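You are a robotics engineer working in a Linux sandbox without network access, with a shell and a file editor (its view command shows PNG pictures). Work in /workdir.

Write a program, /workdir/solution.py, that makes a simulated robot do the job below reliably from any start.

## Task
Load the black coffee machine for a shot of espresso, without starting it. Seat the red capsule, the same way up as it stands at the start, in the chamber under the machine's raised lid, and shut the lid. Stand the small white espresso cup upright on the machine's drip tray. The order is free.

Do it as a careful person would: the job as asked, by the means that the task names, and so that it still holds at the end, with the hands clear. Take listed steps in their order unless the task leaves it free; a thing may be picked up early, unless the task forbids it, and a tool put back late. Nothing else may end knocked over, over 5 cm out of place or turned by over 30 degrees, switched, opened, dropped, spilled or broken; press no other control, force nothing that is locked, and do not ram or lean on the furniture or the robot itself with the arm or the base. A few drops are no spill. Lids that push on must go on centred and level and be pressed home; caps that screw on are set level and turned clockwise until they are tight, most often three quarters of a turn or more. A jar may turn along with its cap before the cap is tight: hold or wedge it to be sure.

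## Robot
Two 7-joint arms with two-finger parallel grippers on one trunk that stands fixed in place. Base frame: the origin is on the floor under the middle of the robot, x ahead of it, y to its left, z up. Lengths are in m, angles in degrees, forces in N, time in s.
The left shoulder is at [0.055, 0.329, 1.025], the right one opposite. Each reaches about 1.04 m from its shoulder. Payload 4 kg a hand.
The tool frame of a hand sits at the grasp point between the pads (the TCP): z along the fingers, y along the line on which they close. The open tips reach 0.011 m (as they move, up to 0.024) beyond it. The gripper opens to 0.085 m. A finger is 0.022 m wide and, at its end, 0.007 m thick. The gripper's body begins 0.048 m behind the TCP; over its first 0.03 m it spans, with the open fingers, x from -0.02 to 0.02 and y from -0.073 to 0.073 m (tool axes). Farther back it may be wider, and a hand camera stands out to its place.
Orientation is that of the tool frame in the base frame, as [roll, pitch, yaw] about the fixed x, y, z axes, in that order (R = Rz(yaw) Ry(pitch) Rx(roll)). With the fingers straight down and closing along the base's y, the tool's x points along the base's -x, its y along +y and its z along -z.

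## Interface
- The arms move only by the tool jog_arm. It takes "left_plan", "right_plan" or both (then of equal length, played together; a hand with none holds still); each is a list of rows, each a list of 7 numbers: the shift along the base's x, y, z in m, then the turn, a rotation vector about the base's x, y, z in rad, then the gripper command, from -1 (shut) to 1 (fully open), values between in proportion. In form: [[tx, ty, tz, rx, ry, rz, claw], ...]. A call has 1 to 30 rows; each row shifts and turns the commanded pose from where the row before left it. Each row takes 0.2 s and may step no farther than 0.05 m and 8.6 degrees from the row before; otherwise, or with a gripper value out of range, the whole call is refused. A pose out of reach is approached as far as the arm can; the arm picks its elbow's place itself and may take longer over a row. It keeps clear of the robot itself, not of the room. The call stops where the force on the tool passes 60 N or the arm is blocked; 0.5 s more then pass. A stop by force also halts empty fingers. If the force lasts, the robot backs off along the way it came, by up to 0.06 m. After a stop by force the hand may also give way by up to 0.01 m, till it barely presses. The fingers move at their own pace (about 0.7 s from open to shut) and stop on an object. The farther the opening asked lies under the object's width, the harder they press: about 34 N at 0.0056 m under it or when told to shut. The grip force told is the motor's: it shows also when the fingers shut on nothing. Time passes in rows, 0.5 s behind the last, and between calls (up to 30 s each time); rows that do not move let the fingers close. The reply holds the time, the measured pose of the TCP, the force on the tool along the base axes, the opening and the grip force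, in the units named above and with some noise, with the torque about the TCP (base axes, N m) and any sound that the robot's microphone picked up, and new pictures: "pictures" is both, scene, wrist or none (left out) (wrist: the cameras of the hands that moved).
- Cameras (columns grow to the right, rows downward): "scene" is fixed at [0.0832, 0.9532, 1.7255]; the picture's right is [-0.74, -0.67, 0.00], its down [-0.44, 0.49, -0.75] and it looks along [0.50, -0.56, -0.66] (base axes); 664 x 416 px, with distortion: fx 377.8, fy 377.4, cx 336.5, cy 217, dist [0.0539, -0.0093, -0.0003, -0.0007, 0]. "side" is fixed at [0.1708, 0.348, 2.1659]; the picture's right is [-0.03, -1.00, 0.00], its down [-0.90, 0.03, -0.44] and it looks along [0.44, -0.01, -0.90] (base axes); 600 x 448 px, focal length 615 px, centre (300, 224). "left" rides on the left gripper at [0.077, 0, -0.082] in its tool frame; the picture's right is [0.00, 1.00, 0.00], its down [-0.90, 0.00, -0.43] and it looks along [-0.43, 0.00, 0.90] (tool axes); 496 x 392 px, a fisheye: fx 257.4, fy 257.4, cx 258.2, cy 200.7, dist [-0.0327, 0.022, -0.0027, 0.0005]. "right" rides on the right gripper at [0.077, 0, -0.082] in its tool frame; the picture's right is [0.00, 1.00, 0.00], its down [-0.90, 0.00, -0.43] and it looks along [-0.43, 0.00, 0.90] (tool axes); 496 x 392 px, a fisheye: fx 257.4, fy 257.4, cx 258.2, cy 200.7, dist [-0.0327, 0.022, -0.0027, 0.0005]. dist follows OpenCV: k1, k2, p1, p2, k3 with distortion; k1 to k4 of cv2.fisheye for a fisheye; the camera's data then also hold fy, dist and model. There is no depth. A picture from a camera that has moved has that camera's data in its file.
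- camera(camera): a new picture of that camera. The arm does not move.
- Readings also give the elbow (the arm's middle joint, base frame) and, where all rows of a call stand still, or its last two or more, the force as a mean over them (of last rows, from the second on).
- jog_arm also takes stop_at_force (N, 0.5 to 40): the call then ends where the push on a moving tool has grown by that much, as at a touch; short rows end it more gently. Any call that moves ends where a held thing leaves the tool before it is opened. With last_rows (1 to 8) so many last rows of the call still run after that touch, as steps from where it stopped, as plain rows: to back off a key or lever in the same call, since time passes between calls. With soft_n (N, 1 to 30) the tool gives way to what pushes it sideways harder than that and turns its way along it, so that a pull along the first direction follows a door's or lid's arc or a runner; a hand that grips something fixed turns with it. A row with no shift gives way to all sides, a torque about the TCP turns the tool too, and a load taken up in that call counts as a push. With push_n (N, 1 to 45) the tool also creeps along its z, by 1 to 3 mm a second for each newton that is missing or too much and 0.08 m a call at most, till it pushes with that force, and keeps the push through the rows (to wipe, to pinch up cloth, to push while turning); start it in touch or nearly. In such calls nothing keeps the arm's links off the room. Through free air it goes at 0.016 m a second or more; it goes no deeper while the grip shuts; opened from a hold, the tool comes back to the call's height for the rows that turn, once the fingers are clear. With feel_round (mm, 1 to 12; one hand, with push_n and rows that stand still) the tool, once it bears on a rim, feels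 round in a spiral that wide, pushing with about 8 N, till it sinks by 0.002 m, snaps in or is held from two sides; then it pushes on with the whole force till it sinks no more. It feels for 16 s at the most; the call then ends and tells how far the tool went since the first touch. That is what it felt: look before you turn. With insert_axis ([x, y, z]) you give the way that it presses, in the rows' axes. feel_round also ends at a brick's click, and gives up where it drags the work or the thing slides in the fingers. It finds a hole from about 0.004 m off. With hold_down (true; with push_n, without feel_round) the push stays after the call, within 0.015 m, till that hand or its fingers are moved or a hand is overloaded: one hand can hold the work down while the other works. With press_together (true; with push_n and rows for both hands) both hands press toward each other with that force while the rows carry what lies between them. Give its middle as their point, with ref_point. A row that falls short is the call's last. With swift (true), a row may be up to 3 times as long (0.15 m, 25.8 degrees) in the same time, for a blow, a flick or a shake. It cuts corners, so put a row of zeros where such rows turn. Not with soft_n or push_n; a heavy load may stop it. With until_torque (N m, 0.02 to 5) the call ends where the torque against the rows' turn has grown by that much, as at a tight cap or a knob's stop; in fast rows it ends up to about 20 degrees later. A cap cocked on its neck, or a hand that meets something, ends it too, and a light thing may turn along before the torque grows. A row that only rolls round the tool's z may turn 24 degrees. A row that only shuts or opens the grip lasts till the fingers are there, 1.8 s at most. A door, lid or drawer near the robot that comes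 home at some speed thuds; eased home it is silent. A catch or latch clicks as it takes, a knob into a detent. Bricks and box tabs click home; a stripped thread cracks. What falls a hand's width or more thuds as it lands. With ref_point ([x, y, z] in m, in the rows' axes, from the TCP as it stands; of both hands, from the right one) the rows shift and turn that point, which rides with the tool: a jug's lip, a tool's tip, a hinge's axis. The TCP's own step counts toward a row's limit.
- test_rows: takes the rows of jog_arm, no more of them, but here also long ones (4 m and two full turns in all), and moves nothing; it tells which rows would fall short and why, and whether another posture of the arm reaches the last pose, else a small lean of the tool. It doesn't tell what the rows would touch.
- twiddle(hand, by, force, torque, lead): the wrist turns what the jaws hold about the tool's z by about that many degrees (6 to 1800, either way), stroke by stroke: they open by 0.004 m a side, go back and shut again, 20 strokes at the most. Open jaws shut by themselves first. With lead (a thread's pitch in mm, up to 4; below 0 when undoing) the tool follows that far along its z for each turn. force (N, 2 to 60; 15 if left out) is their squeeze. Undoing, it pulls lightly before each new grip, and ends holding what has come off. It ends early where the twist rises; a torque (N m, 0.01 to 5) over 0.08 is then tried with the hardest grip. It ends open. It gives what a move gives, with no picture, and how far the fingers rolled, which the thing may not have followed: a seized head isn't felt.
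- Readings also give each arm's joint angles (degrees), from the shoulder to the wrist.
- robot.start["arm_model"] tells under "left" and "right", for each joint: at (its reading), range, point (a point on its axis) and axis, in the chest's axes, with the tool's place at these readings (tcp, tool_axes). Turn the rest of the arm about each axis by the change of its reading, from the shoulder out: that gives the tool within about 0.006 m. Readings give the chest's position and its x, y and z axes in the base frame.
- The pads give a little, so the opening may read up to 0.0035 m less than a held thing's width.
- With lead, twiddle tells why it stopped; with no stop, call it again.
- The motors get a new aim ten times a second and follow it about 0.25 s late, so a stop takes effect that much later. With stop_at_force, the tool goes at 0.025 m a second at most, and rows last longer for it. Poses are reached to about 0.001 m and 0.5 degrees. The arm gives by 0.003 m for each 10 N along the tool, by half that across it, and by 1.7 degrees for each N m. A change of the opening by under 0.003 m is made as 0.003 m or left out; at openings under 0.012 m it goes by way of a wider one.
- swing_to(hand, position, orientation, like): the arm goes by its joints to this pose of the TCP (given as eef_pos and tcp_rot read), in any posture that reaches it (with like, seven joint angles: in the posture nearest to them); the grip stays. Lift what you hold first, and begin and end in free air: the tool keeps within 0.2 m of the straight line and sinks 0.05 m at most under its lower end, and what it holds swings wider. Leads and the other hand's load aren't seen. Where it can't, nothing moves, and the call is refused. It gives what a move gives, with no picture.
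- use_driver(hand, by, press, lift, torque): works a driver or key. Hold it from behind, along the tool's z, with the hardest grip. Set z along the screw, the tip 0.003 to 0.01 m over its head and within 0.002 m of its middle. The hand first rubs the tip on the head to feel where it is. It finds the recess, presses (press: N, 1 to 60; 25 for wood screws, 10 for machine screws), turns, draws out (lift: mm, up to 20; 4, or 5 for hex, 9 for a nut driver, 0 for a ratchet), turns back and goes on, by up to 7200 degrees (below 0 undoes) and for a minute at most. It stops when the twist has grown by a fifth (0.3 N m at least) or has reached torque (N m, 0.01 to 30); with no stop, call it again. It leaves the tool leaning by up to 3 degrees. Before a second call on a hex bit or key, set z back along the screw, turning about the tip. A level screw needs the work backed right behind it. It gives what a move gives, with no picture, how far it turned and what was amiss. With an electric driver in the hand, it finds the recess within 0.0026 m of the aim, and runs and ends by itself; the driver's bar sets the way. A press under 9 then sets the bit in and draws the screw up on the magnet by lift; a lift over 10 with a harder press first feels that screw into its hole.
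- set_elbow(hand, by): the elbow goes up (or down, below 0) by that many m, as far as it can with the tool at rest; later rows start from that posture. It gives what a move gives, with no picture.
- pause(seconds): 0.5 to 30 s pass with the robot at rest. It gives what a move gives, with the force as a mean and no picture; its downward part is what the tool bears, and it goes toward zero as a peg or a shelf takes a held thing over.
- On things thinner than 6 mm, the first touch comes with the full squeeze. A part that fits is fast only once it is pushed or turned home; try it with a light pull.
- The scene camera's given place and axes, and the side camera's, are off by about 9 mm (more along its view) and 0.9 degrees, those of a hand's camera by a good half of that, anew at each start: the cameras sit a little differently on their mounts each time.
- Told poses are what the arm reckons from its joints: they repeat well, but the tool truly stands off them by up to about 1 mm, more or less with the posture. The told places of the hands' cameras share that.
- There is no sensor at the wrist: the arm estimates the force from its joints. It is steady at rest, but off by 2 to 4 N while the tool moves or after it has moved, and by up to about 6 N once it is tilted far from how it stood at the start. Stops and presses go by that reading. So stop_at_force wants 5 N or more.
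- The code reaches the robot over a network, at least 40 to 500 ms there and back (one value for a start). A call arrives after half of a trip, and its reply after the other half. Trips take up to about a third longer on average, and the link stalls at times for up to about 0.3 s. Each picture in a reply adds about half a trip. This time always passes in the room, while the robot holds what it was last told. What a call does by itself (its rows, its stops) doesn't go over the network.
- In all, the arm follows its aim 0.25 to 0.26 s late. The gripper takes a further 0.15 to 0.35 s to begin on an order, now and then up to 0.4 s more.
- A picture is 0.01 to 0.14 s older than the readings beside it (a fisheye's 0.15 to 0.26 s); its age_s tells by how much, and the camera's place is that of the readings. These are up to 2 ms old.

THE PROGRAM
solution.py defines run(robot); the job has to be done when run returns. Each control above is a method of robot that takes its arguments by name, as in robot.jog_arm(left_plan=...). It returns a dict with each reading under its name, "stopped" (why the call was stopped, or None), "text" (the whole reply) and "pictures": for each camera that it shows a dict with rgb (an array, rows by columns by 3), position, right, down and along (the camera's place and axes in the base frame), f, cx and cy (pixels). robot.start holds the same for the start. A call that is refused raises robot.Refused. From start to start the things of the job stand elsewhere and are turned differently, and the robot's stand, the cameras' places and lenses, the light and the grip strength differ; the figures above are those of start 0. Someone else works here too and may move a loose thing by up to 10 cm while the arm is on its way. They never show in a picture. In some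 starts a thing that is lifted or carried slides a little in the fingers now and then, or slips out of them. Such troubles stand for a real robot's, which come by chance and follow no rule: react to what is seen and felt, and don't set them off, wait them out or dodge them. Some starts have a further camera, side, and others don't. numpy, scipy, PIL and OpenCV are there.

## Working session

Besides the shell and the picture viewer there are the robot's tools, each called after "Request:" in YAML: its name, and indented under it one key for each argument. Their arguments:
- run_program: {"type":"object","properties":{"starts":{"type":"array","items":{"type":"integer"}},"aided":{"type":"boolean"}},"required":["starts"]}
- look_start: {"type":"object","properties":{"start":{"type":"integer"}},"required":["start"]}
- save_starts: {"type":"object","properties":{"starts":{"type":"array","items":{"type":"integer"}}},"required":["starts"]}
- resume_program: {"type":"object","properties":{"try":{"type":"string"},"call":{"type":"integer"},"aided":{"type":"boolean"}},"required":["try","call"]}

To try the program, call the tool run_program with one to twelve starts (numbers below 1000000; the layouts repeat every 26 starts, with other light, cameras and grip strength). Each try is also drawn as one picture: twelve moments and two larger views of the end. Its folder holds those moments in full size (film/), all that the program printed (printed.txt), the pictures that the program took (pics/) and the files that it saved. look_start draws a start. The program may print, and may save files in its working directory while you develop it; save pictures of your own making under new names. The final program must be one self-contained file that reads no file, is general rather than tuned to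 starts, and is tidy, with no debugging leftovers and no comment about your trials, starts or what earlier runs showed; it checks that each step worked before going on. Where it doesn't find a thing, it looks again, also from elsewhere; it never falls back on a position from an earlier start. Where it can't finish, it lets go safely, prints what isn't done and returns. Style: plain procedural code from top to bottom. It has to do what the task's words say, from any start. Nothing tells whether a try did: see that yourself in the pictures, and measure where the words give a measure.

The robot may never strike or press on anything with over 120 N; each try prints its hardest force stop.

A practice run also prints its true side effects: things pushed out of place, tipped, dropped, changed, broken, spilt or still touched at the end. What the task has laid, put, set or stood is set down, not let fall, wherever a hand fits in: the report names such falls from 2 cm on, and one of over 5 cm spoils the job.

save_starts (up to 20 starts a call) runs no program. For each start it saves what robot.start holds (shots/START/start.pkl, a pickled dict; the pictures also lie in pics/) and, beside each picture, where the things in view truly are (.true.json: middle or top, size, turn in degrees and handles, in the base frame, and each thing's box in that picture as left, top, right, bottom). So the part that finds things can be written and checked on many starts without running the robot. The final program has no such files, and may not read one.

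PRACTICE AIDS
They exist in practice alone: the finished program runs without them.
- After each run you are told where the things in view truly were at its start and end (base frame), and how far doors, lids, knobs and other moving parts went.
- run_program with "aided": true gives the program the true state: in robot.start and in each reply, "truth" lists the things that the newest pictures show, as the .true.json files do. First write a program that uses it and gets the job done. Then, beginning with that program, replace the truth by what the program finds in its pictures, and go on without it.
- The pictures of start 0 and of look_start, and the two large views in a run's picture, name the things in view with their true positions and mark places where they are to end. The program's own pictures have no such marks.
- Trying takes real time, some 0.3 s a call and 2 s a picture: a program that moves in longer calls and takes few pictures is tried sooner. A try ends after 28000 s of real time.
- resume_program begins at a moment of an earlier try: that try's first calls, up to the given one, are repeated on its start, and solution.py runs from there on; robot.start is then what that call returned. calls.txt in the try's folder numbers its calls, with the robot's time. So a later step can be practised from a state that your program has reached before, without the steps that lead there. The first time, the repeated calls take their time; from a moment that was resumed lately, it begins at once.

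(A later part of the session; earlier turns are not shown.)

View /workdir/dev/m0.png

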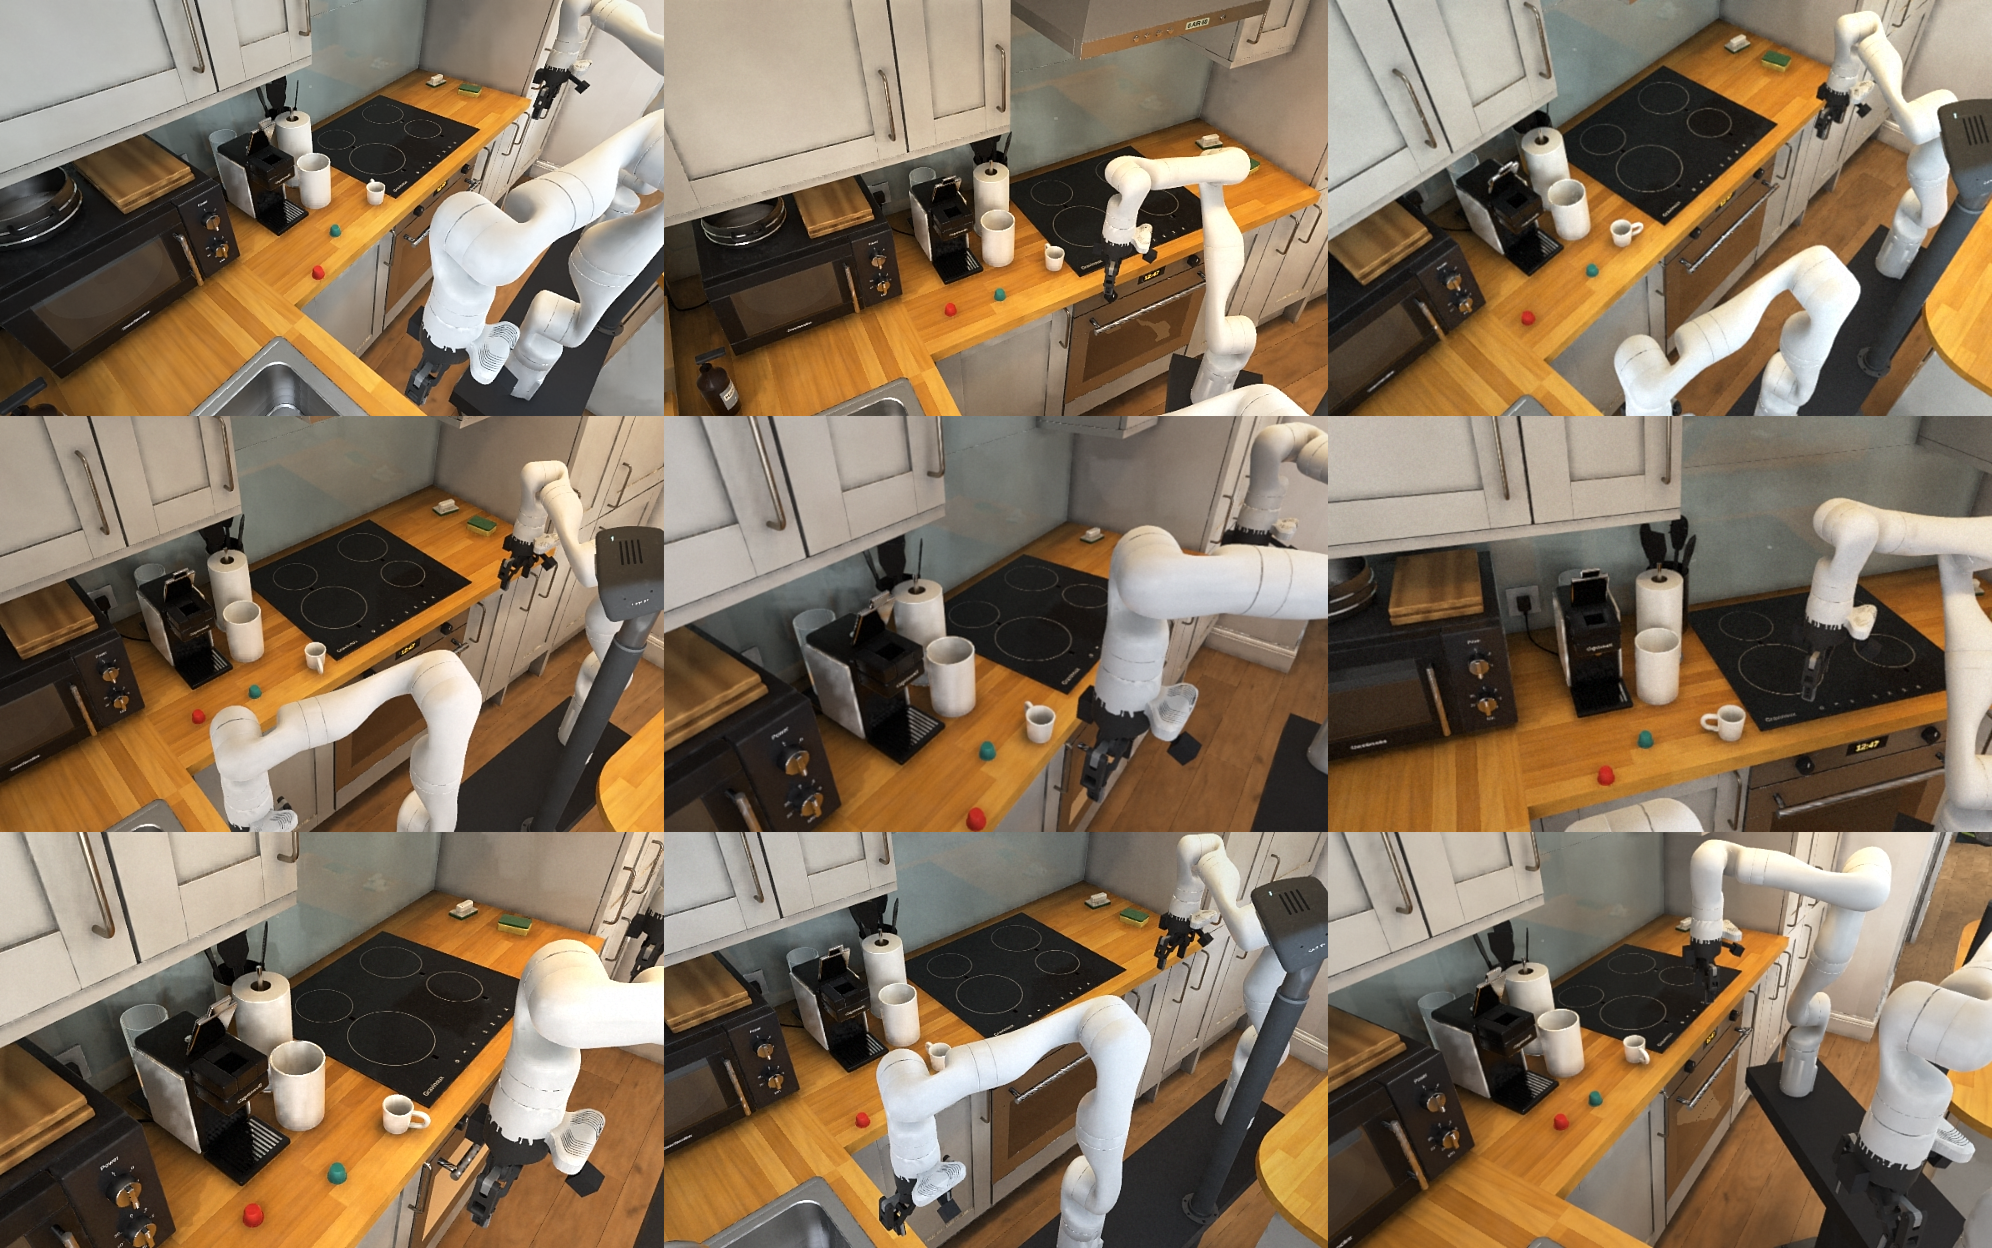

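```bash
cd /workdir; cat > dev/summ.py <<'E'
import pickle,json,glob,numpy as np
names=set()
for s in range(40):
    d=pickle.load(open(f'shots/{s}/start.pkl','rb'))
    T={}
    for f in glob.glob(f'shots/{s}/pics/*.true.json'):
        for t in json.load(open(f))['things']:
            T[(t['name'],tuple(t.get('centre',t.get('top'))))]=t; names.add(t['name'])
    ch=[t for k,t in T.items() if k[0]=='capsule chamber'][0]
    a=np.radians(ch['yaw']);R=np.array([[np.cos(a),-np.sin(a)],[np.sin(a),np.cos(a)]]);o=np.array(ch['top'][:2])
    L=lambda p:np.round(R.T@(np.array(p[:2])-o),3).tolist()
    print(s,ch['yaw'],'base',L([0,0]),'caps',[L(t['centre']) for k,t in T.items() if k[0]=='coffee capsule'],'cup',[(L(t['centre']),t['yaw']-ch['yaw']) for k,t in T.items() if k[0]=='espresso cup'],list(d['pictures']),[p['rgb'].shape[:2] for p in d['pictures'].values()],d['pictures']['left']['f'], d['pictures']['left'].get('model'))
print(names)
E
python3 dev/summ.py
python3 -c "
import cv2,numpy as np
for k in range(3):
  ims=[cv2.resize(cv2.imread(f'shots/{s}/pics/000_side.png'),(600,448)) for s in range(k*9,k*9+9)]
  cv2.imwrite(f'dev/s{k}.png',np.vstack([np.hstack(ims[i*3:i*3+3]) for i in range(3)]))
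"
```

```text
0 0.0 base [-0.821, -0.43] caps [[-0.249, 0.089]] cup [([-0.16, -0.27], -39.0)] ['scene', 'right', 'left', 'side'] [(416, 664), (392, 496), (392, 496), (448, 600)] 257.4 fisheye
1 -45.0 base [-0.921, -0.28] caps [[-0.16, 0.091], [-0.176, -0.06]] cup [([-0.124, -0.269], -7.0)] ['scene', 'right', 'left', 'side'] [(416, 664), (392, 496), (392, 496), (448, 600)] 257.4 fisheye
2 0.0 base [-0.821, -0.43] caps [[-0.157, 0.15]] cup [([-0.171, -0.21], -114.0)] ['scene', 'right', 'left', 'side'] [(416, 664), (392, 496), (392, 496), (448, 600)] 257.4 fisheye
3 0.0 base [-0.821, -0.43] caps [[-0.156, 0.1]] cup [([-0.207, -0.251], 158.0)] ['scene', 'right', 'left', 'side'] [(416, 664), (392, 496), (392, 496), (448, 600)] 257.4 fisheye
4 0.0 base [-0.821, -0.33] caps [[-0.253, 0.072], [-0.176, -0.06]] cup [([-0.218, -0.174], -28.0)] ['scene', 'right', 'left', 'side'] [(416, 664), (392, 496), (392, 496), (448, 600)] 257.4 fisheye
5 -45.0 base [-0.821, -0.38] caps [[-0.249, 0.044], [-0.176, -0.06]] cup [([-0.199, -0.226], 66.0)] ['scene', 'right', 'left', 'side'] [(416, 664), (392, 496), (392, 496), (448, 600)] 257.4 fisheye
6 0.0 base [-0.821, -0.38] caps [[-0.118, 0.094], [-0.176, -0.06]] cup [([-0.209, -0.236], -159.0)] ['scene', 'right', 'left', 'side'] [(416, 664), (392, 496), (392, 496), (448, 600)] 257.4 fisheye
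7 0.0 base [-0.821, -0.43] caps [[-0.234, 0.125]] cup [([-0.175, -0.143], 1.0)] ['scene', 'right', 'left', 'side'] [(416, 664), (392, 496), (392, 496), (448, 600)] 257.4 fisheye
8 -45.0 base [-0.821, -0.38] caps [[-0.155, 0.043], [-0.176, -0.06]] cup [([-0.182, -0.25], 157.0)] ['scene', 'right', 'left', 'side'] [(416, 664), (392, 496), (392, 496), (448, 600)] 257.4 fisheye
9 0.0 base [-0.821, -0.38] caps [[-0.196, 0.044], [-0.176, -0.06]] cup [([-0.089, -0.255], -18.0)] ['scene', 'right', 'left', 'side'] [(416, 664), (392, 496), (392, 496), (448, 600)] 257.4 fisheye
10 0.0 base [-0.821, -0.28] caps [[-0.226, 0.149]] cup [([-0.141, 0.045], 168.0)] ['scene', 'right', 'left', 'side'] [(416, 664), (392, 496), (392, 496), (448, 600)] 257.4 fisheye
11 -45.0 base [-0.821, -0.33] caps [[-0.136, 0.093], [-0.176, -0.06]] cup [([-0.142, -0.196], -16.0)] ['scene', 'right', 'left', 'side'] [(416, 664), (392, 496), (392, 496), (448, 600)] 257.4 fisheye
12 0.0 base [-0.821, -0.28] caps [[-0.167, 0.166], [-0.176, -0.06]] cup [([-0.138, -0.157], 118.0)] ['scene', 'right', 'left', 'side'] [(416, 664), (392, 496), (392, 496), (448, 600)] 257.4 fisheye
13 -45.0 base [-0.821, -0.38] caps [[-0.171, 0.109], [-0.176, -0.06]] cup [([-0.214, -0.267], 47.0)] ['scene', 'right', 'left', 'side'] [(416, 664), (392, 496), (392, 496), (448, 600)] 257.4 fisheye
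14 -45.0 base [-0.821, -0.38] caps [[-0.247, 0.04], [-0.176, -0.06]] cup [([-0.193, -0.196], 17.0)] ['scene', 'right', 'left', 'side'] [(416, 664), (392, 496), (392, 496), (448, 600)] 257.4 fisheye
15 -45.0 base [-0.822, -0.28] caps [[-0.2, 0.053], [-0.176, -0.06]] cup [([-0.084, -0.271], -29.0)] ['scene', 'right', 'left', 'side'] [(416, 664), (392, 496), (392, 496), (448, 600)] 257.4 fisheye
16 0.0 base [-0.821, -0.33] caps [[-0.106, 0.137], [-0.176, -0.06]] cup [([-0.195, -0.155], 5.0)] ['scene', 'right', 'left', 'side'] [(416, 664), (392, 496), (392, 496), (448, 600)] 257.4 fisheye
17 0.0 base [-0.821, -0.38] caps [[-0.158, 0.169]] cup [([-0.186, -0.179], -149.0)] ['scene', 'right', 'left', 'side'] [(416, 664), (392, 496), (392, 496), (448, 600)] 257.4 fisheye
18 -45.0 base [-0.821, -0.33] caps [[-0.087, 0.114], [-0.176, -0.06]] cup [([-0.18, -0.208], -133.0)] ['scene', 'right', 'left', 'side'] [(416, 664), (392, 496), (392, 496), (448, 600)] 257.4 fisheye
19 0.0 base [-0.821, -0.38] caps [[-0.169, 0.136]] cup [([-0.237, -0.227], 109.0)] ['scene', 'right', 'left', 'side'] [(416, 664), (392, 496), (392, 496), (448, 600)] 257.4 fisheye
20 -45.0 base [-0.821, -0.33] caps [[-0.119, 0.069], [-0.176, -0.06]] cup [([-0.123, -0.262], 215.0)] ['scene', 'right', 'left', 'side'] [(416, 664), (392, 496), (392, 496), (448, 600)] 257.4 fisheye
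21 0.0 base [-0.821, -0.28] caps [[-0.224, 0.148]] cup [([-0.245, -0.127], -84.0)] ['scene', 'right', 'left', 'side'] [(416, 664), (392, 496), (392, 496), (448, 600)] 257.4 fisheye
22 0.0 base [-0.821, -0.28] caps [[-0.203, 0.074], [-0.176, -0.06]] cup [([-0.133, -0.222], 73.0)] ['scene', 'right', 'left', 'side'] [(416, 664), (392, 496), (392, 496), (448, 600)] 257.4 fisheye
23 -45.0 base [-0.821, -0.38] caps [[-0.131, 0.156], [-0.176, -0.06]] cup [([-0.163, -0.15], 117.0)] ['scene', 'right', 'left', 'side'] [(416, 664), (392, 496), (392, 496), (448, 600)] 257.4 fisheye
24 0.0 base [-0.821, -0.38] caps [[-0.094, 0.141], [-0.176, -0.06]] cup [([-0.08, -0.284], -9.0)] ['scene', 'right', 'left', 'side'] [(416, 664), (392, 496), (392, 496), (448, 600)] 257.4 fisheye
25 0.0 base [-0.821, -0.28] caps [[-0.135, 0.047], [-0.176, -0.06]] cup [([-0.13, -0.275], -177.0)] ['scene', 'right', 'left', 'side'] [(416, 664), (392, 496), (392, 496), (448, 600)] 257.4 fisheye
26 0.0 base [-0.821, -0.43] caps [[-0.249, 0.089]] cup [([-0.16, -0.27], -39.0)] ['scene', 'right', 'left', 'side'] [(416, 664), (392, 496), (392, 496), (448, 600)] 257.4 fisheye
27 -45.0 base [-0.921, -0.28] caps [[-0.16, 0.091], [-0.176, -0.06]] cup [([-0.124, -0.269], -7.0)] ['scene', 'right', 'left', 'side'] [(416, 664), (392, 496), (392, 496), (448, 600)] 257.4 fisheye
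28 0.0 base [-0.821, -0.43] caps [[-0.157, 0.15]] cup [([-0.171, -0.21], -114.0)] ['scene', 'right', 'left', 'side'] [(416, 664), (392, 496), (392, 496), (448, 600)] 257.4 fisheye
29 0.0 base [-0.821, -0.43] caps [[-0.156, 0.1]] cup [([-0.207, -0.251], 158.0)] ['scene', 'right', 'left', 'side'] [(416, 664), (392, 496), (392, 496), (448, 600)] 257.4 fisheye
30 0.0 base [-0.821, -0.33] caps [[-0.253, 0.072], [-0.176, -0.06]] cup [([-0.218, -0.174], -28.0)] ['scene', 'right', 'left', 'side'] [(416, 664), (392, 496), (392, 496), (448, 600)] 257.4 fisheye
31 -45.0 base [-0.821, -0.38] caps [[-0.249, 0.044], [-0.176, -0.06]] cup [([-0.199, -0.226], 66.0)] ['scene', 'right', 'left', 'side'] [(416, 664), (392, 496), (392, 496), (448, 600)] 257.4 fisheye
32 0.0 base [-0.821, -0.38] caps [[-0.118, 0.094], [-0.176, -0.06]] cup [([-0.209, -0.236], -159.0)] ['scene', 'right', 'left', 'side'] [(416, 664), (392, 496), (392, 496), (448, 600)] 257.4 fisheye
33 0.0 base [-0.821, -0.43] caps [[-0.234, 0.125]] cup [([-0.175, -0.143], 1.0)] ['scene', 'right', 'left', 'side'] [(416, 664), (392, 496), (392, 496), (448, 600)] 257.4 fisheye
34 -45.0 base [-0.821, -0.38] caps [[-0.155, 0.043], [-0.176, -0.06]] cup [([-0.182, -0.25], 157.0)] ['scene', 'right', 'left', 'side'] [(416, 664), (392, 496), (392, 496), (448, 600)] 257.4 fisheye
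35 0.0 base [-0.821, -0.38] caps [[-0.196, 0.044], [-0.176, -0.06]] cup [([-0.089, -0.255], -18.0)] ['scene', 'right', 'left', 'side'] [(416, 664), (392, 496), (392, 496), (448, 600)] 257.4 fisheye
36 0.0 base [-0.821, -0.28] caps [[-0.226, 0.149]] cup [([-0.141, 0.045], 168.0)] ['scene', 'right', 'left', 'side'] [(416, 664), (392, 496), (392, 496), (448, 600)] 257.4 fisheye
37 -45.0 base [-0.821, -0.33] caps [[-0.136, 0.093], [-0.176, -0.06]] cup [([-0.142, -0.196], -16.0)] ['scene', 'right', 'left', 'side'] [(416, 664), (392, 496), (392, 496), (448, 600)] 257.4 fisheye
38 0.0 base [-0.821, -0.28] caps [[-0.167, 0.166], [-0.176, -0.06]] cup [([-0.138, -0.157], 118.0)] ['scene', 'right', 'left', 'side'] [(416, 664), (392, 496), (392, 496), (448, 600)] 257.4 fisheye
39 -45.0 base [-0.821, -0.38] caps [[-0.171, 0.109], [-0.176, -0.06]] cup [([-0.214, -0.267], 47.0)] ['scene', 'right', 'left', 'side'] [(416, 664), (392, 496), (392, 496), (448, 600)] 257.4 fisheye
{'tap spout', 'espresso cup', 'hob two zone key', 'hob power key', 'kitchen roll', 'oven temperature dial', 'used capsule pot', 'hob one zone key', 'capsule chamber', 'hob minus key', 'cold tap', 'microwave power dial', 'oven mode dial', 'hob four zone key', 'coffee capsule', 'hob three zone key', 'capsule lid', 'hob plus key', 'coffee machine drip tray', 'hot tap'}
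```

View /workdir/dev/s0.png

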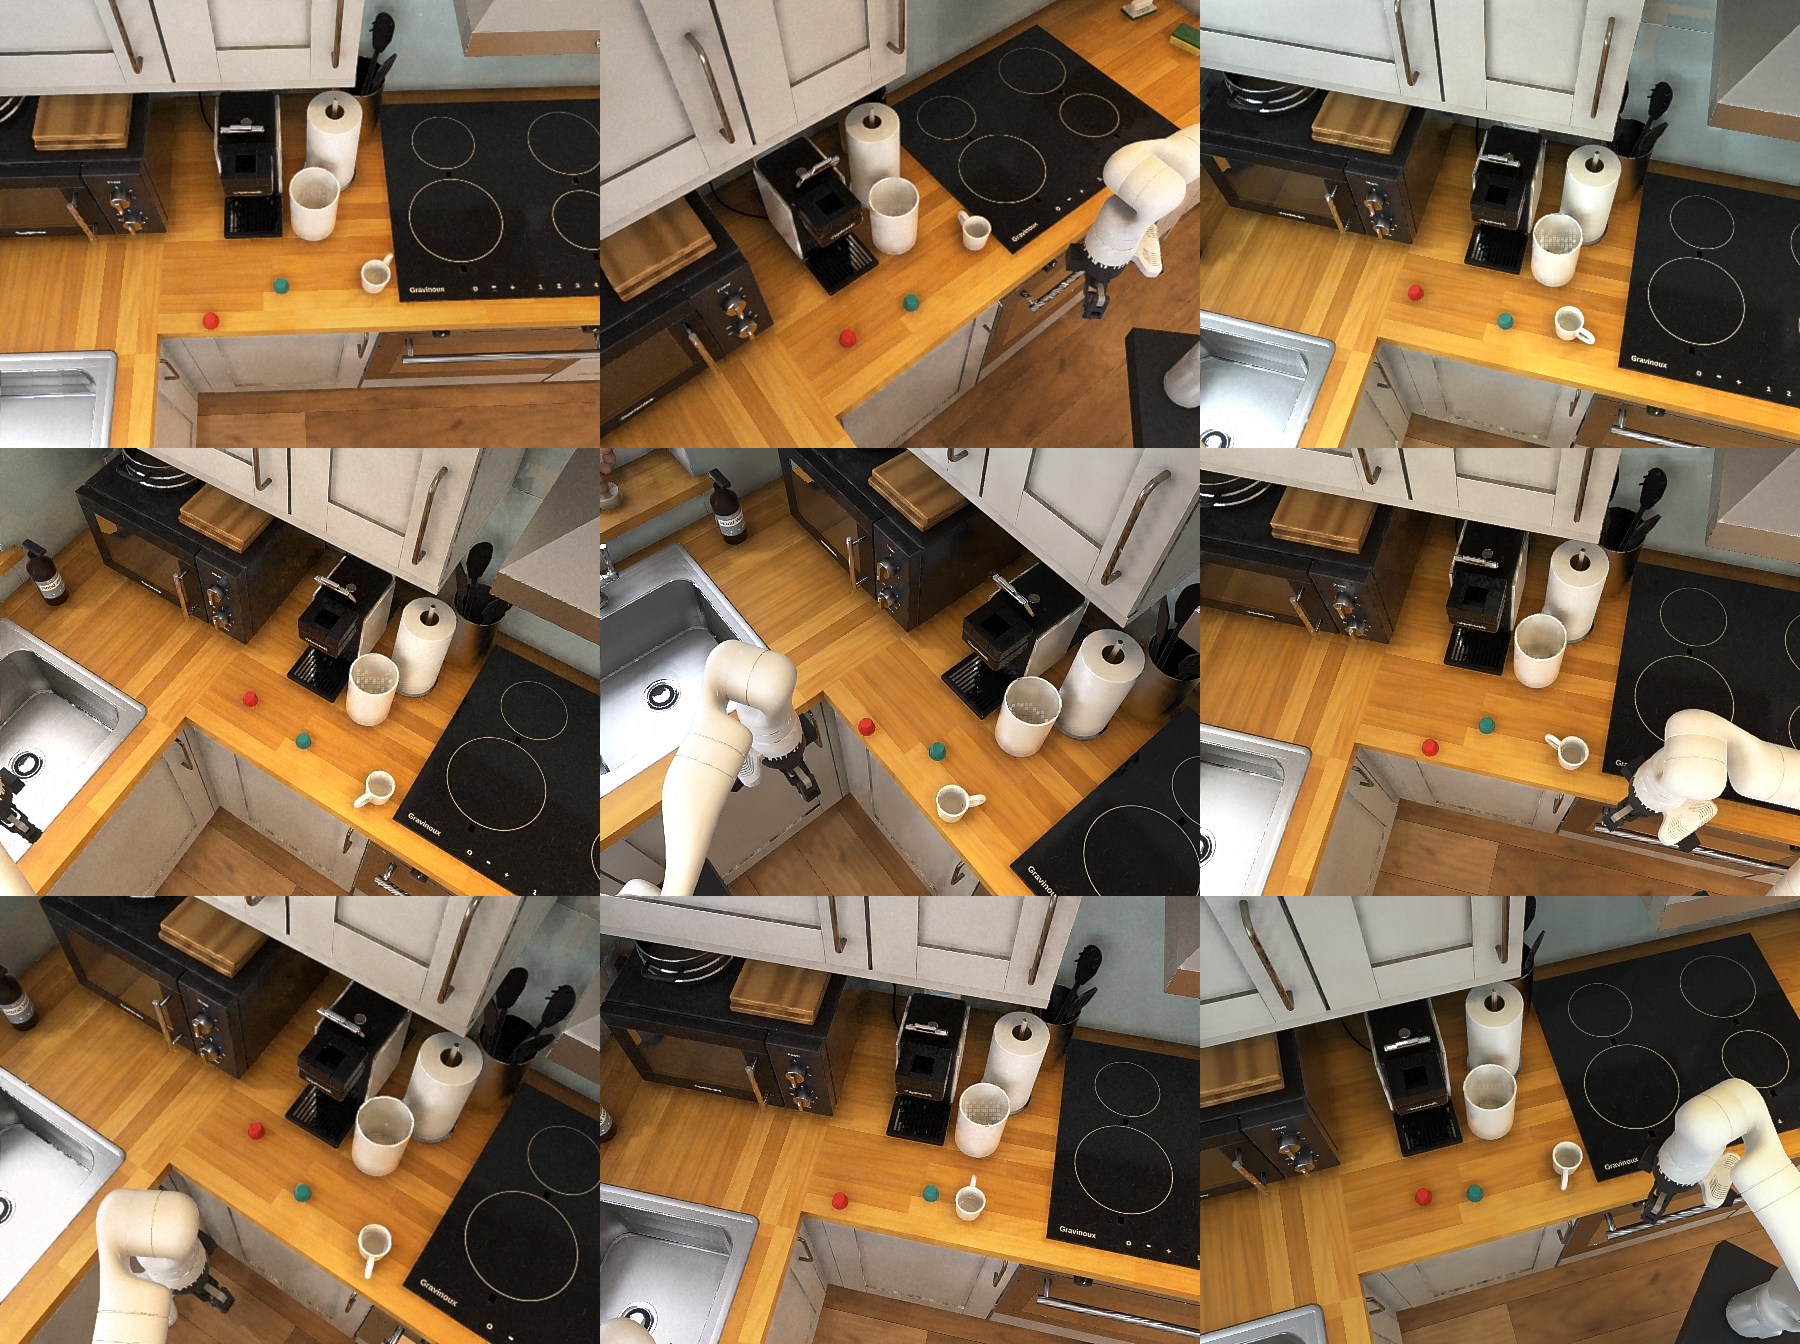

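View /workdir/dev/m1.png

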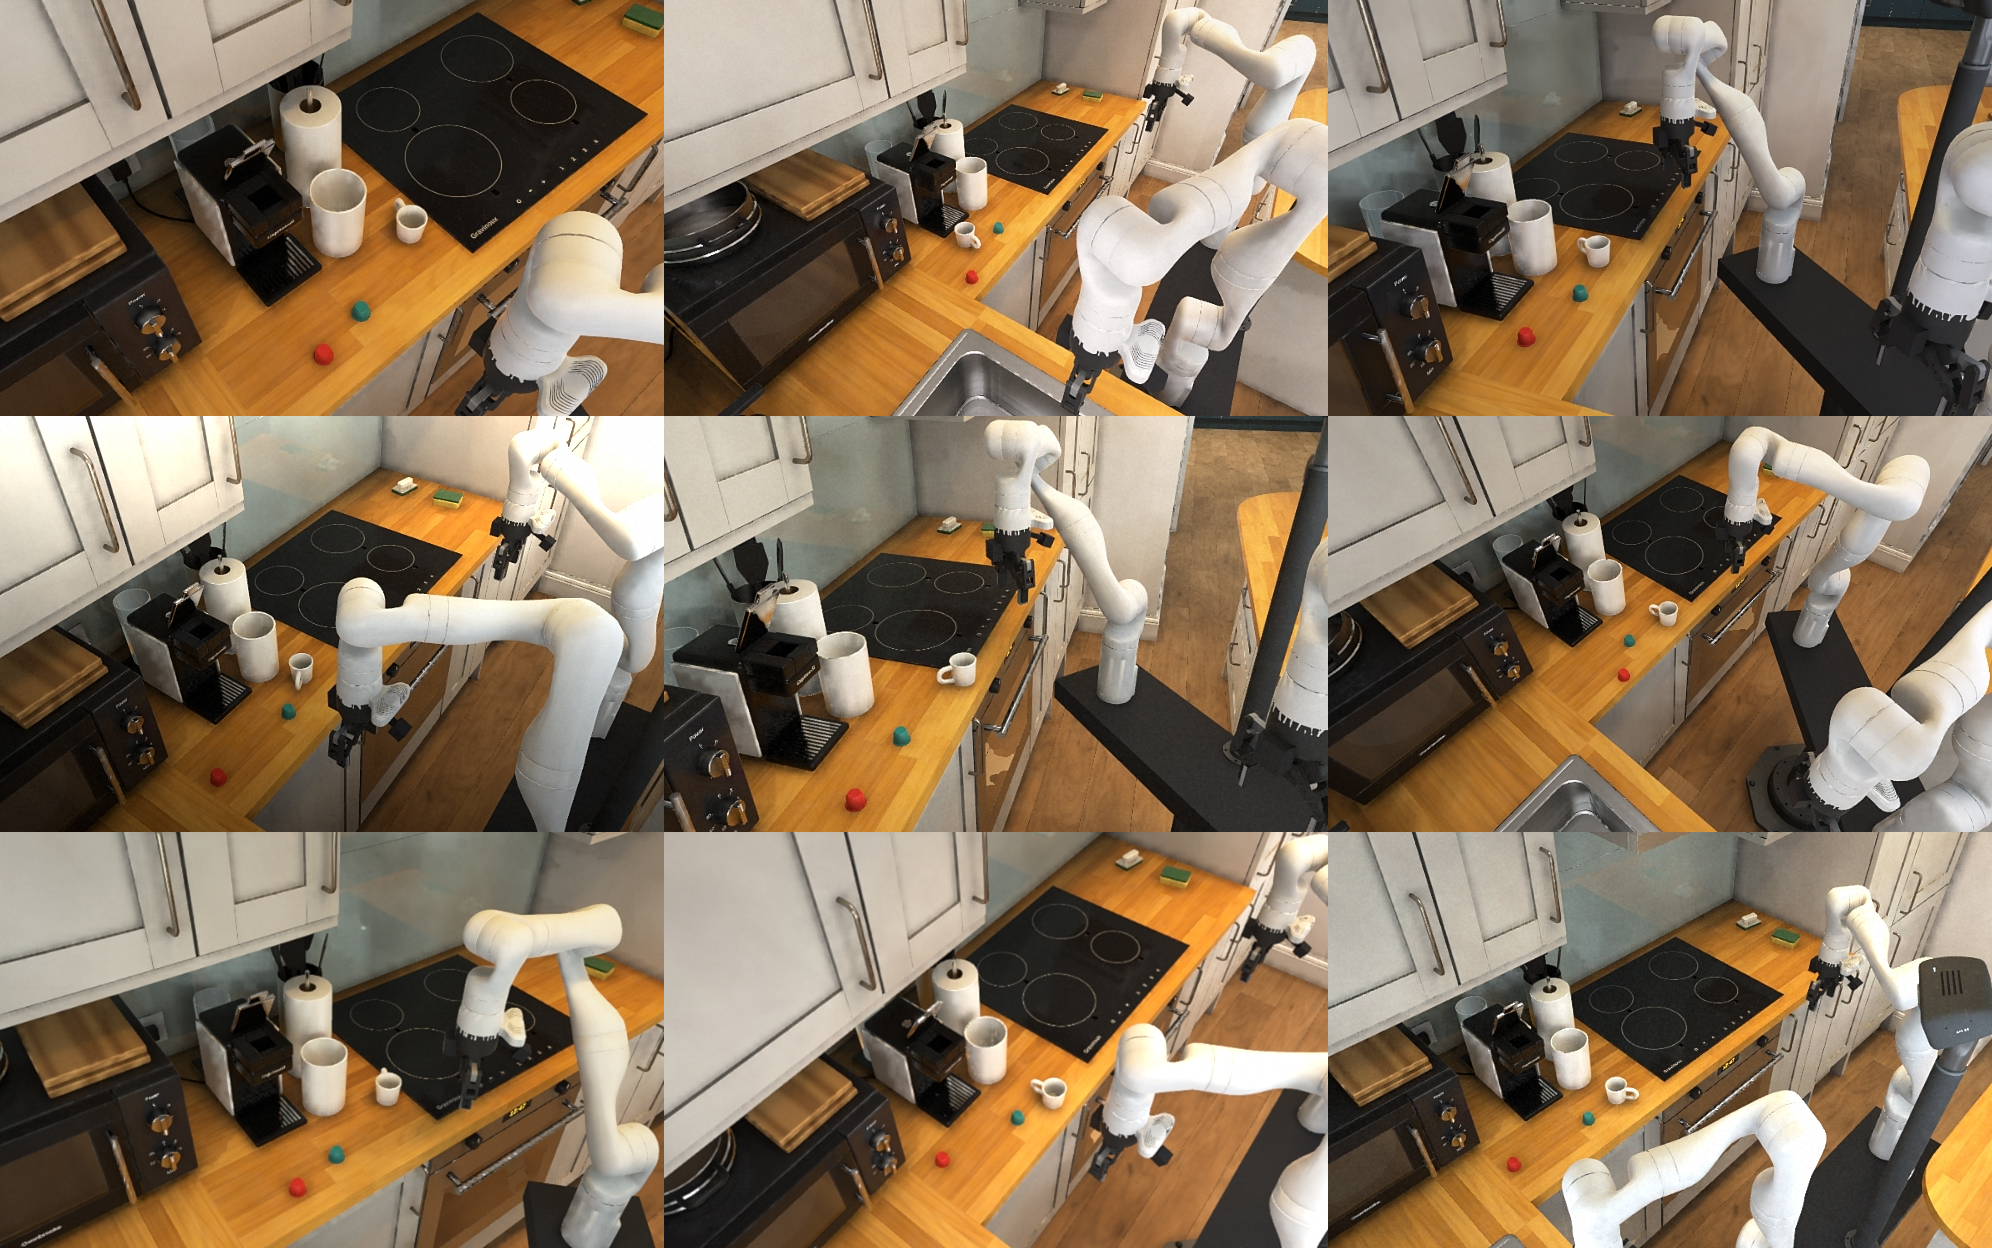

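```bash
cd /workdir; cat > dev/lib.py <<'E'
import pickle,json,glob,numpy as np,cv2
def load(s):
    d=pickle.load(open(f'/workdir/shots/{s}/start.pkl','rb'))
    T={}
    for f in glob.glob(f'/workdir/shots/{s}/pics/*.true.json'):
        for t in json.load(open(f))['things']:
            T[(t['name'],tuple(t.get('centre',t.get('top'))))]=t
    ch=[t for k,t in T.items() if k[0]=='capsule chamber'][0]
    a=np.radians(ch['yaw']);R=np.array([[np.cos(a),-np.sin(a),0],[np.sin(a),np.cos(a),0],[0,0,1]]);o=np.array(ch['top'][:2]+[0])
    return d,T,R,o
def project(c,P):
    P=np.atleast_2d(np.asarray(P,float))-np.asarray(c['position'])
    X=P@np.asarray(c['right']);Y=P@np.asarray(c['down']);Z=P@np.asarray(c['along'])
    k=c.get('dist',np.zeros(5))
    if c.get('model')=='fisheye':
        r=np.hypot(X,Y)+1e-12;t=np.arctan2(r,Z);t2=t*t
        s=t*(1+t2*(k[0]+t2*(k[1]+t2*(k[2]+t2*k[3]))))/r
        u,v=X*s,Y*s
    else:
        x,y=X/Z,Y/Z;r2=x*x+y*y;s=1+r2*(k[0]+r2*(k[1]+r2*k[4]))
        u=x*s+2*k[2]*x*y+k[3]*(r2+2*x*x);v=y*s+k[2]*(r2+2*y*y)+2*k[3]*x*y
    return np.stack([c['cx']+c['f']*u,c['cy']+c.get('fy',c['f'])*v],-1)
def rays(c,uv):
    uv=np.atleast_2d(np.asarray(uv,float)).reshape(-1,1,2)
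    K=np.array([[c['f'],0,c['cx']],[0,c.get('fy',c['f']),c['cy']],[0,0,1.]])
    k=np.asarray(c.get('dist',np.zeros(5)),float)
    if c.get('model')=='fisheye': n=cv2.fisheye.undistortPoints(uv,K,k)
    else: n=cv2.undistortPoints(uv,K,k)
    n=n.reshape(-1,2)
    d=n[:,:1]*np.asarray(c['right'])+n[:,1:]*np.asarray(c['down'])+np.asarray(c['along'])
    return d/np.linalg.norm(d,axis=1,keepdims=True)
def loadpic(png):
    c=json.load(open(png[:-4]+'.json'))
    for k in ('position','right','down','along','dist'):
        if k in c:c[k]=np.array(c[k],float)
    c['rgb']=cv2.imread(png)[:,:,::-1].copy()
    return c
E
cat > dev/zoom.py <<'E'
from lib import *
out=[]
for s in [4,6,9,13,11,30,34,22]:
    d,T,R,o=load(s);c=d['pictures']['scene']
    u,v=project(c,o+[0,0,1.08])[0].astype(int)
    im=cv2.copyMakeBorder(c['rgb'],120,120,120,120,0)[v:v+240,u+20:u+220]
    im=(255*(im/255.)**0.6).astype(np.uint8)
    out.append(cv2.resize(im,None,fx=2.5,fy=2.5,interpolation=cv2.INTER_CUBIC)[:,:,::-1])
cv2.imwrite('/workdir/dev/z.png',np.vstack([np.hstack(out[:4]),np.hstack(out[4:])]))
for s in range(40):
    d,T,R,o=load(s)
    for k,t in T.items():
        if k[0] in('used capsule pot','kitchen roll'): print(s,t,R.T@(np.array(k[1])-o))
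    if s>4:break
E
cd dev; python3 zoom.py; cat ../shots/4/pics/000_scene.true.json | head -c 1500
```

```text
1 {'name': 'used capsule pot', 'centre': [0.739, -0.534, 0.995], 'size': [0.104, 0.1, 0.15], 'yaw': -45.0, 'tilt': 0, 'foot_top_z': [0.92, 1.07], 'box': [-25, 272, 7, 328]} [-0.0205061 -0.1350574  0.995    ]
5 {'name': 'used capsule pot', 'centre': [0.739, -0.392, 0.995], 'size': [0.104, 0.1, 0.15], 'yaw': -45.0, 'tilt': 0, 'foot_top_z': [0.92, 1.07], 'box': [-25, 270, 40, 367]} [-0.0212132  -0.13435029  0.995     ]
{"time_s": 0.0, "things": [{"name": "coffee capsule", "centre": [0.568, 0.402, 0.933], "size": [0.036, 0.036, 0.026], "yaw": -13.0, "tilt": 0, "foot_top_z": [0.92, 0.946], "box": [302, 391, 322, 416]}, {"name": "capsule chamber", "top": [0.821, 0.33, 1.11], "size": [0.04, 0.04], "yaw": 0.0}, {"name": "capsule lid", "centre": [0.857, 0.33, 1.195], "handles": [[0.827, 0.33, 1.252]], "moves": "turns", "axis": [0.0, 1.0, 0.0], "pivot": [0.882, 0.33, 1.146], "now": 62.0, "shut_open": [0.0, 80.0], "box": [186, 174, 231, 232]}, {"name": "espresso cup", "centre": [0.603, 0.156, 0.949], "size": [0.097, 0.058, 0.058], "yaw": -28.0, "tilt": 0, "foot_top_z": [0.92, 0.978], "handles": [[0.64, 0.137, 0.953]], "box": [360, 285, 392, 327]}, {"name": "coffee machine drip tray", "top": [0.812, 0.33, 0.936], "size": [0.09, 0.09], "yaw": 0.0}, {"name": "hob two zone key", "centre": [0.624, -0.325, 0.926], "handles": [[0.624, -0.325, 0.928]], "moves": "slides", "axis": [0.0, 0.0, -1.0], "now": -0.0, "shut_open": [0.0, 0.002]}, {"name": "hob three zone key", "centre": [0.624, -0.365, 0.926], "handles": [[0.624, -0.365, 0.928]], "moves": "slides", "axis": [0.0, 0.0, -1.0], "now": -0.0, "shut_open": [0.0, 0.002]}, {"name": "hob one zone key", "centre": [0.624, -0.285, 0.926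], "handles": [[0.624, -0.285, 0.928]], "moves": "slides", "axis": [0.0, 0.0, -1.0], "now": -0.0, "shut_open": [0.0, 0.002]}, {"name": "hob four zone key", "centre": [0.624, -0.405, 0.926], "handles": [[0.624, -0.405, 0.928]], "mo
```

View /workdir/dev/z.png

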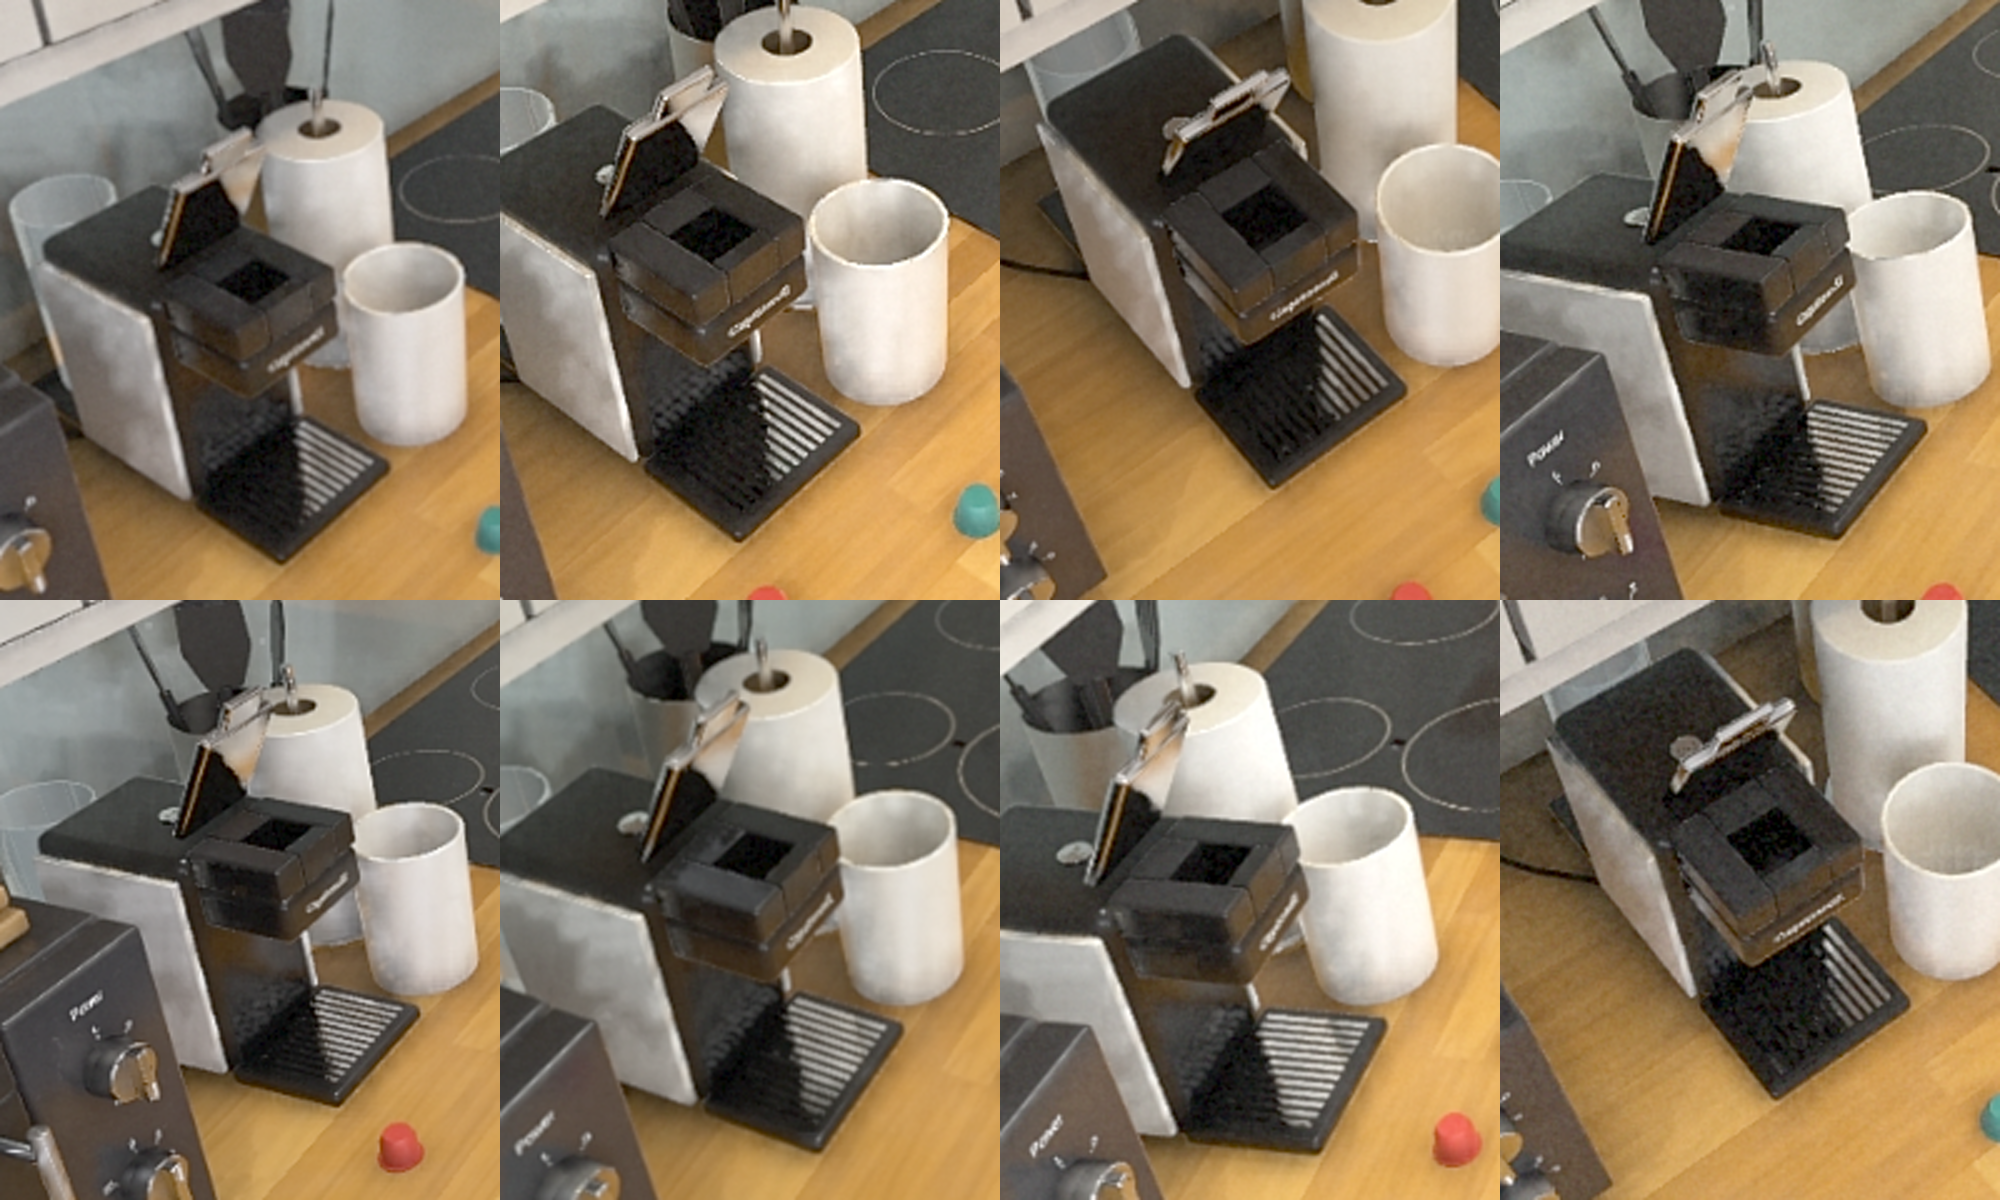

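```bash
cd /workdir; cat > solution.py <<'E'
import numpy as np, pickle
from scipy.spatial.transform import Rotation as Rot
def tool(az,tilt):
    a,t=np.radians([az,tilt])
    z=np.array([np.sin(t)*np.cos(a),np.sin(t)*np.sin(a),-np.cos(t)]);x=np.array([np.cos(t)*np.cos(a),np.cos(t)*np.sin(a),np.sin(t)])
    return np.stack([x,np.cross(z,x),z],1)
def run(robot):
    st={'r':robot.start}
    T={t['name']:t for t in robot.start['truth']}
    yaw=T['capsule chamber']['yaw'];o=np.array(T['capsule chamber']['top'][:2]+[0]);M=Rot.from_euler('z',yaw,degrees=True).as_matrix()
    h='left' if o[1]>0 else 'right'
    log=[]
    def pose():
        r=st['r'];return np.array(r[h+'_eef_pos']),Rot.from_euler('xyz',r[h+'_tcp_rot'],degrees=True).as_matrix()
    def go(p,R,g=1,pic=None):
        p0,R0=pose();dp=p-p0;dr=Rot.from_matrix(R@R0.T).as_rotvec()
        n=int(max(np.linalg.norm(dp)/0.03,np.linalg.norm(dr)/0.13,1))+1
        rows=[[*(dp/n),*(dr/n),g]]*n+[[0,0,0,0,0,0,g]]*2
        r=st['r']=robot.jog_arm(**{h+'_plan':[list(map(float,x)) for x in rows]})
        p1,R1=pose()
        print(np.round(M.T@(p-o),3),'err',np.round(p1-p,4),round(np.degrees(Rot.from_matrix(R@R1.T).magnitude()),1),r['stopped'],r[h+'_joint angles'],np.round(M.T@(np.array(r[h+'_elbow'])-o),3),r[h+'_ft_force'],r[h+'_finger_gap'],r['time_s'])
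        if pic:
            for c in pic:
                q=robot.camera(camera=c);log.append((c,q,p1,R1,r[h+'_finger_gap']))
        return r
    W=lambda *p:o+M@np.array(p)
    p0,R0=pose()
    s=-1 if h=='left' else 1
    go(p0+[0,0,.05],tool(180+s*90,0))
    go(p0+[0,0,.05],tool(0,0))
    r=go(W(-.25,0 if h=='left' else -.1,1.2),tool(yaw+(0 if h=='left' else 20),55),pic=[h,'scene'])
    print(r['text']);print(log[0][1]['text'])
    go(W(-.12,0,1.2),tool(yaw,65),pic=[h,'scene','side'])
    go(W(-.07,0,1.18),tool(yaw,70),pic=[h,'scene','side'])
    go(W(-.07,0,1.18),tool(yaw,70),g=-0.3,pic=[h])
    go(W(-.07,0,1.18),tool(yaw,70),g=-1,pic=[h])
    go(W(-.10,-.06,1.19),tool(yaw+25,70),pic=[h])
    if h=='left': go(W(-.10,.08,1.19),tool(yaw-35,70),pic=[h])
    go(W(-.16,0,1.15),tool(yaw,80),pic=[h])
    go(W(-.16,0,1.03),tool(yaw,80),pic=[h,'scene'])
    go(W(-.16,0,1.03),tool(yaw,90),pic=[h,'scene'])
    if h=='left':
        go(W(-.14,.10,1.05),tool(yaw-40,88),pic=[h,'scene'])
    go(W(-.2,0,1.1),tool(yaw+10,65),pic=[h,'scene'])
    for nm in ('coffee capsule','espresso cup'):
        c=np.array([t for t in robot.start['truth'] if t['name']==nm][0]['centre'])
        go(c+[0,0,.15],tool(yaw+(0 if h=='left' else 30),50),pic=[h])
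        go(c+[0,0,.075],tool(yaw+(0 if h=='left' else 30),50),pic=[h,'scene'])
        go(c+[0,0,.15],tool(yaw+(0 if h=='left' else 30),50))
    try:
        print(robot.test_rows(**{h+'_plan':[[0,0,.05,0,0,0,1],[.9,0,0,0,0,0,1]]}))
    except Exception as e: print(e)
    pickle.dump((log,o,M),open('log.pkl','wb'))
E
```

```text
(no output)
```

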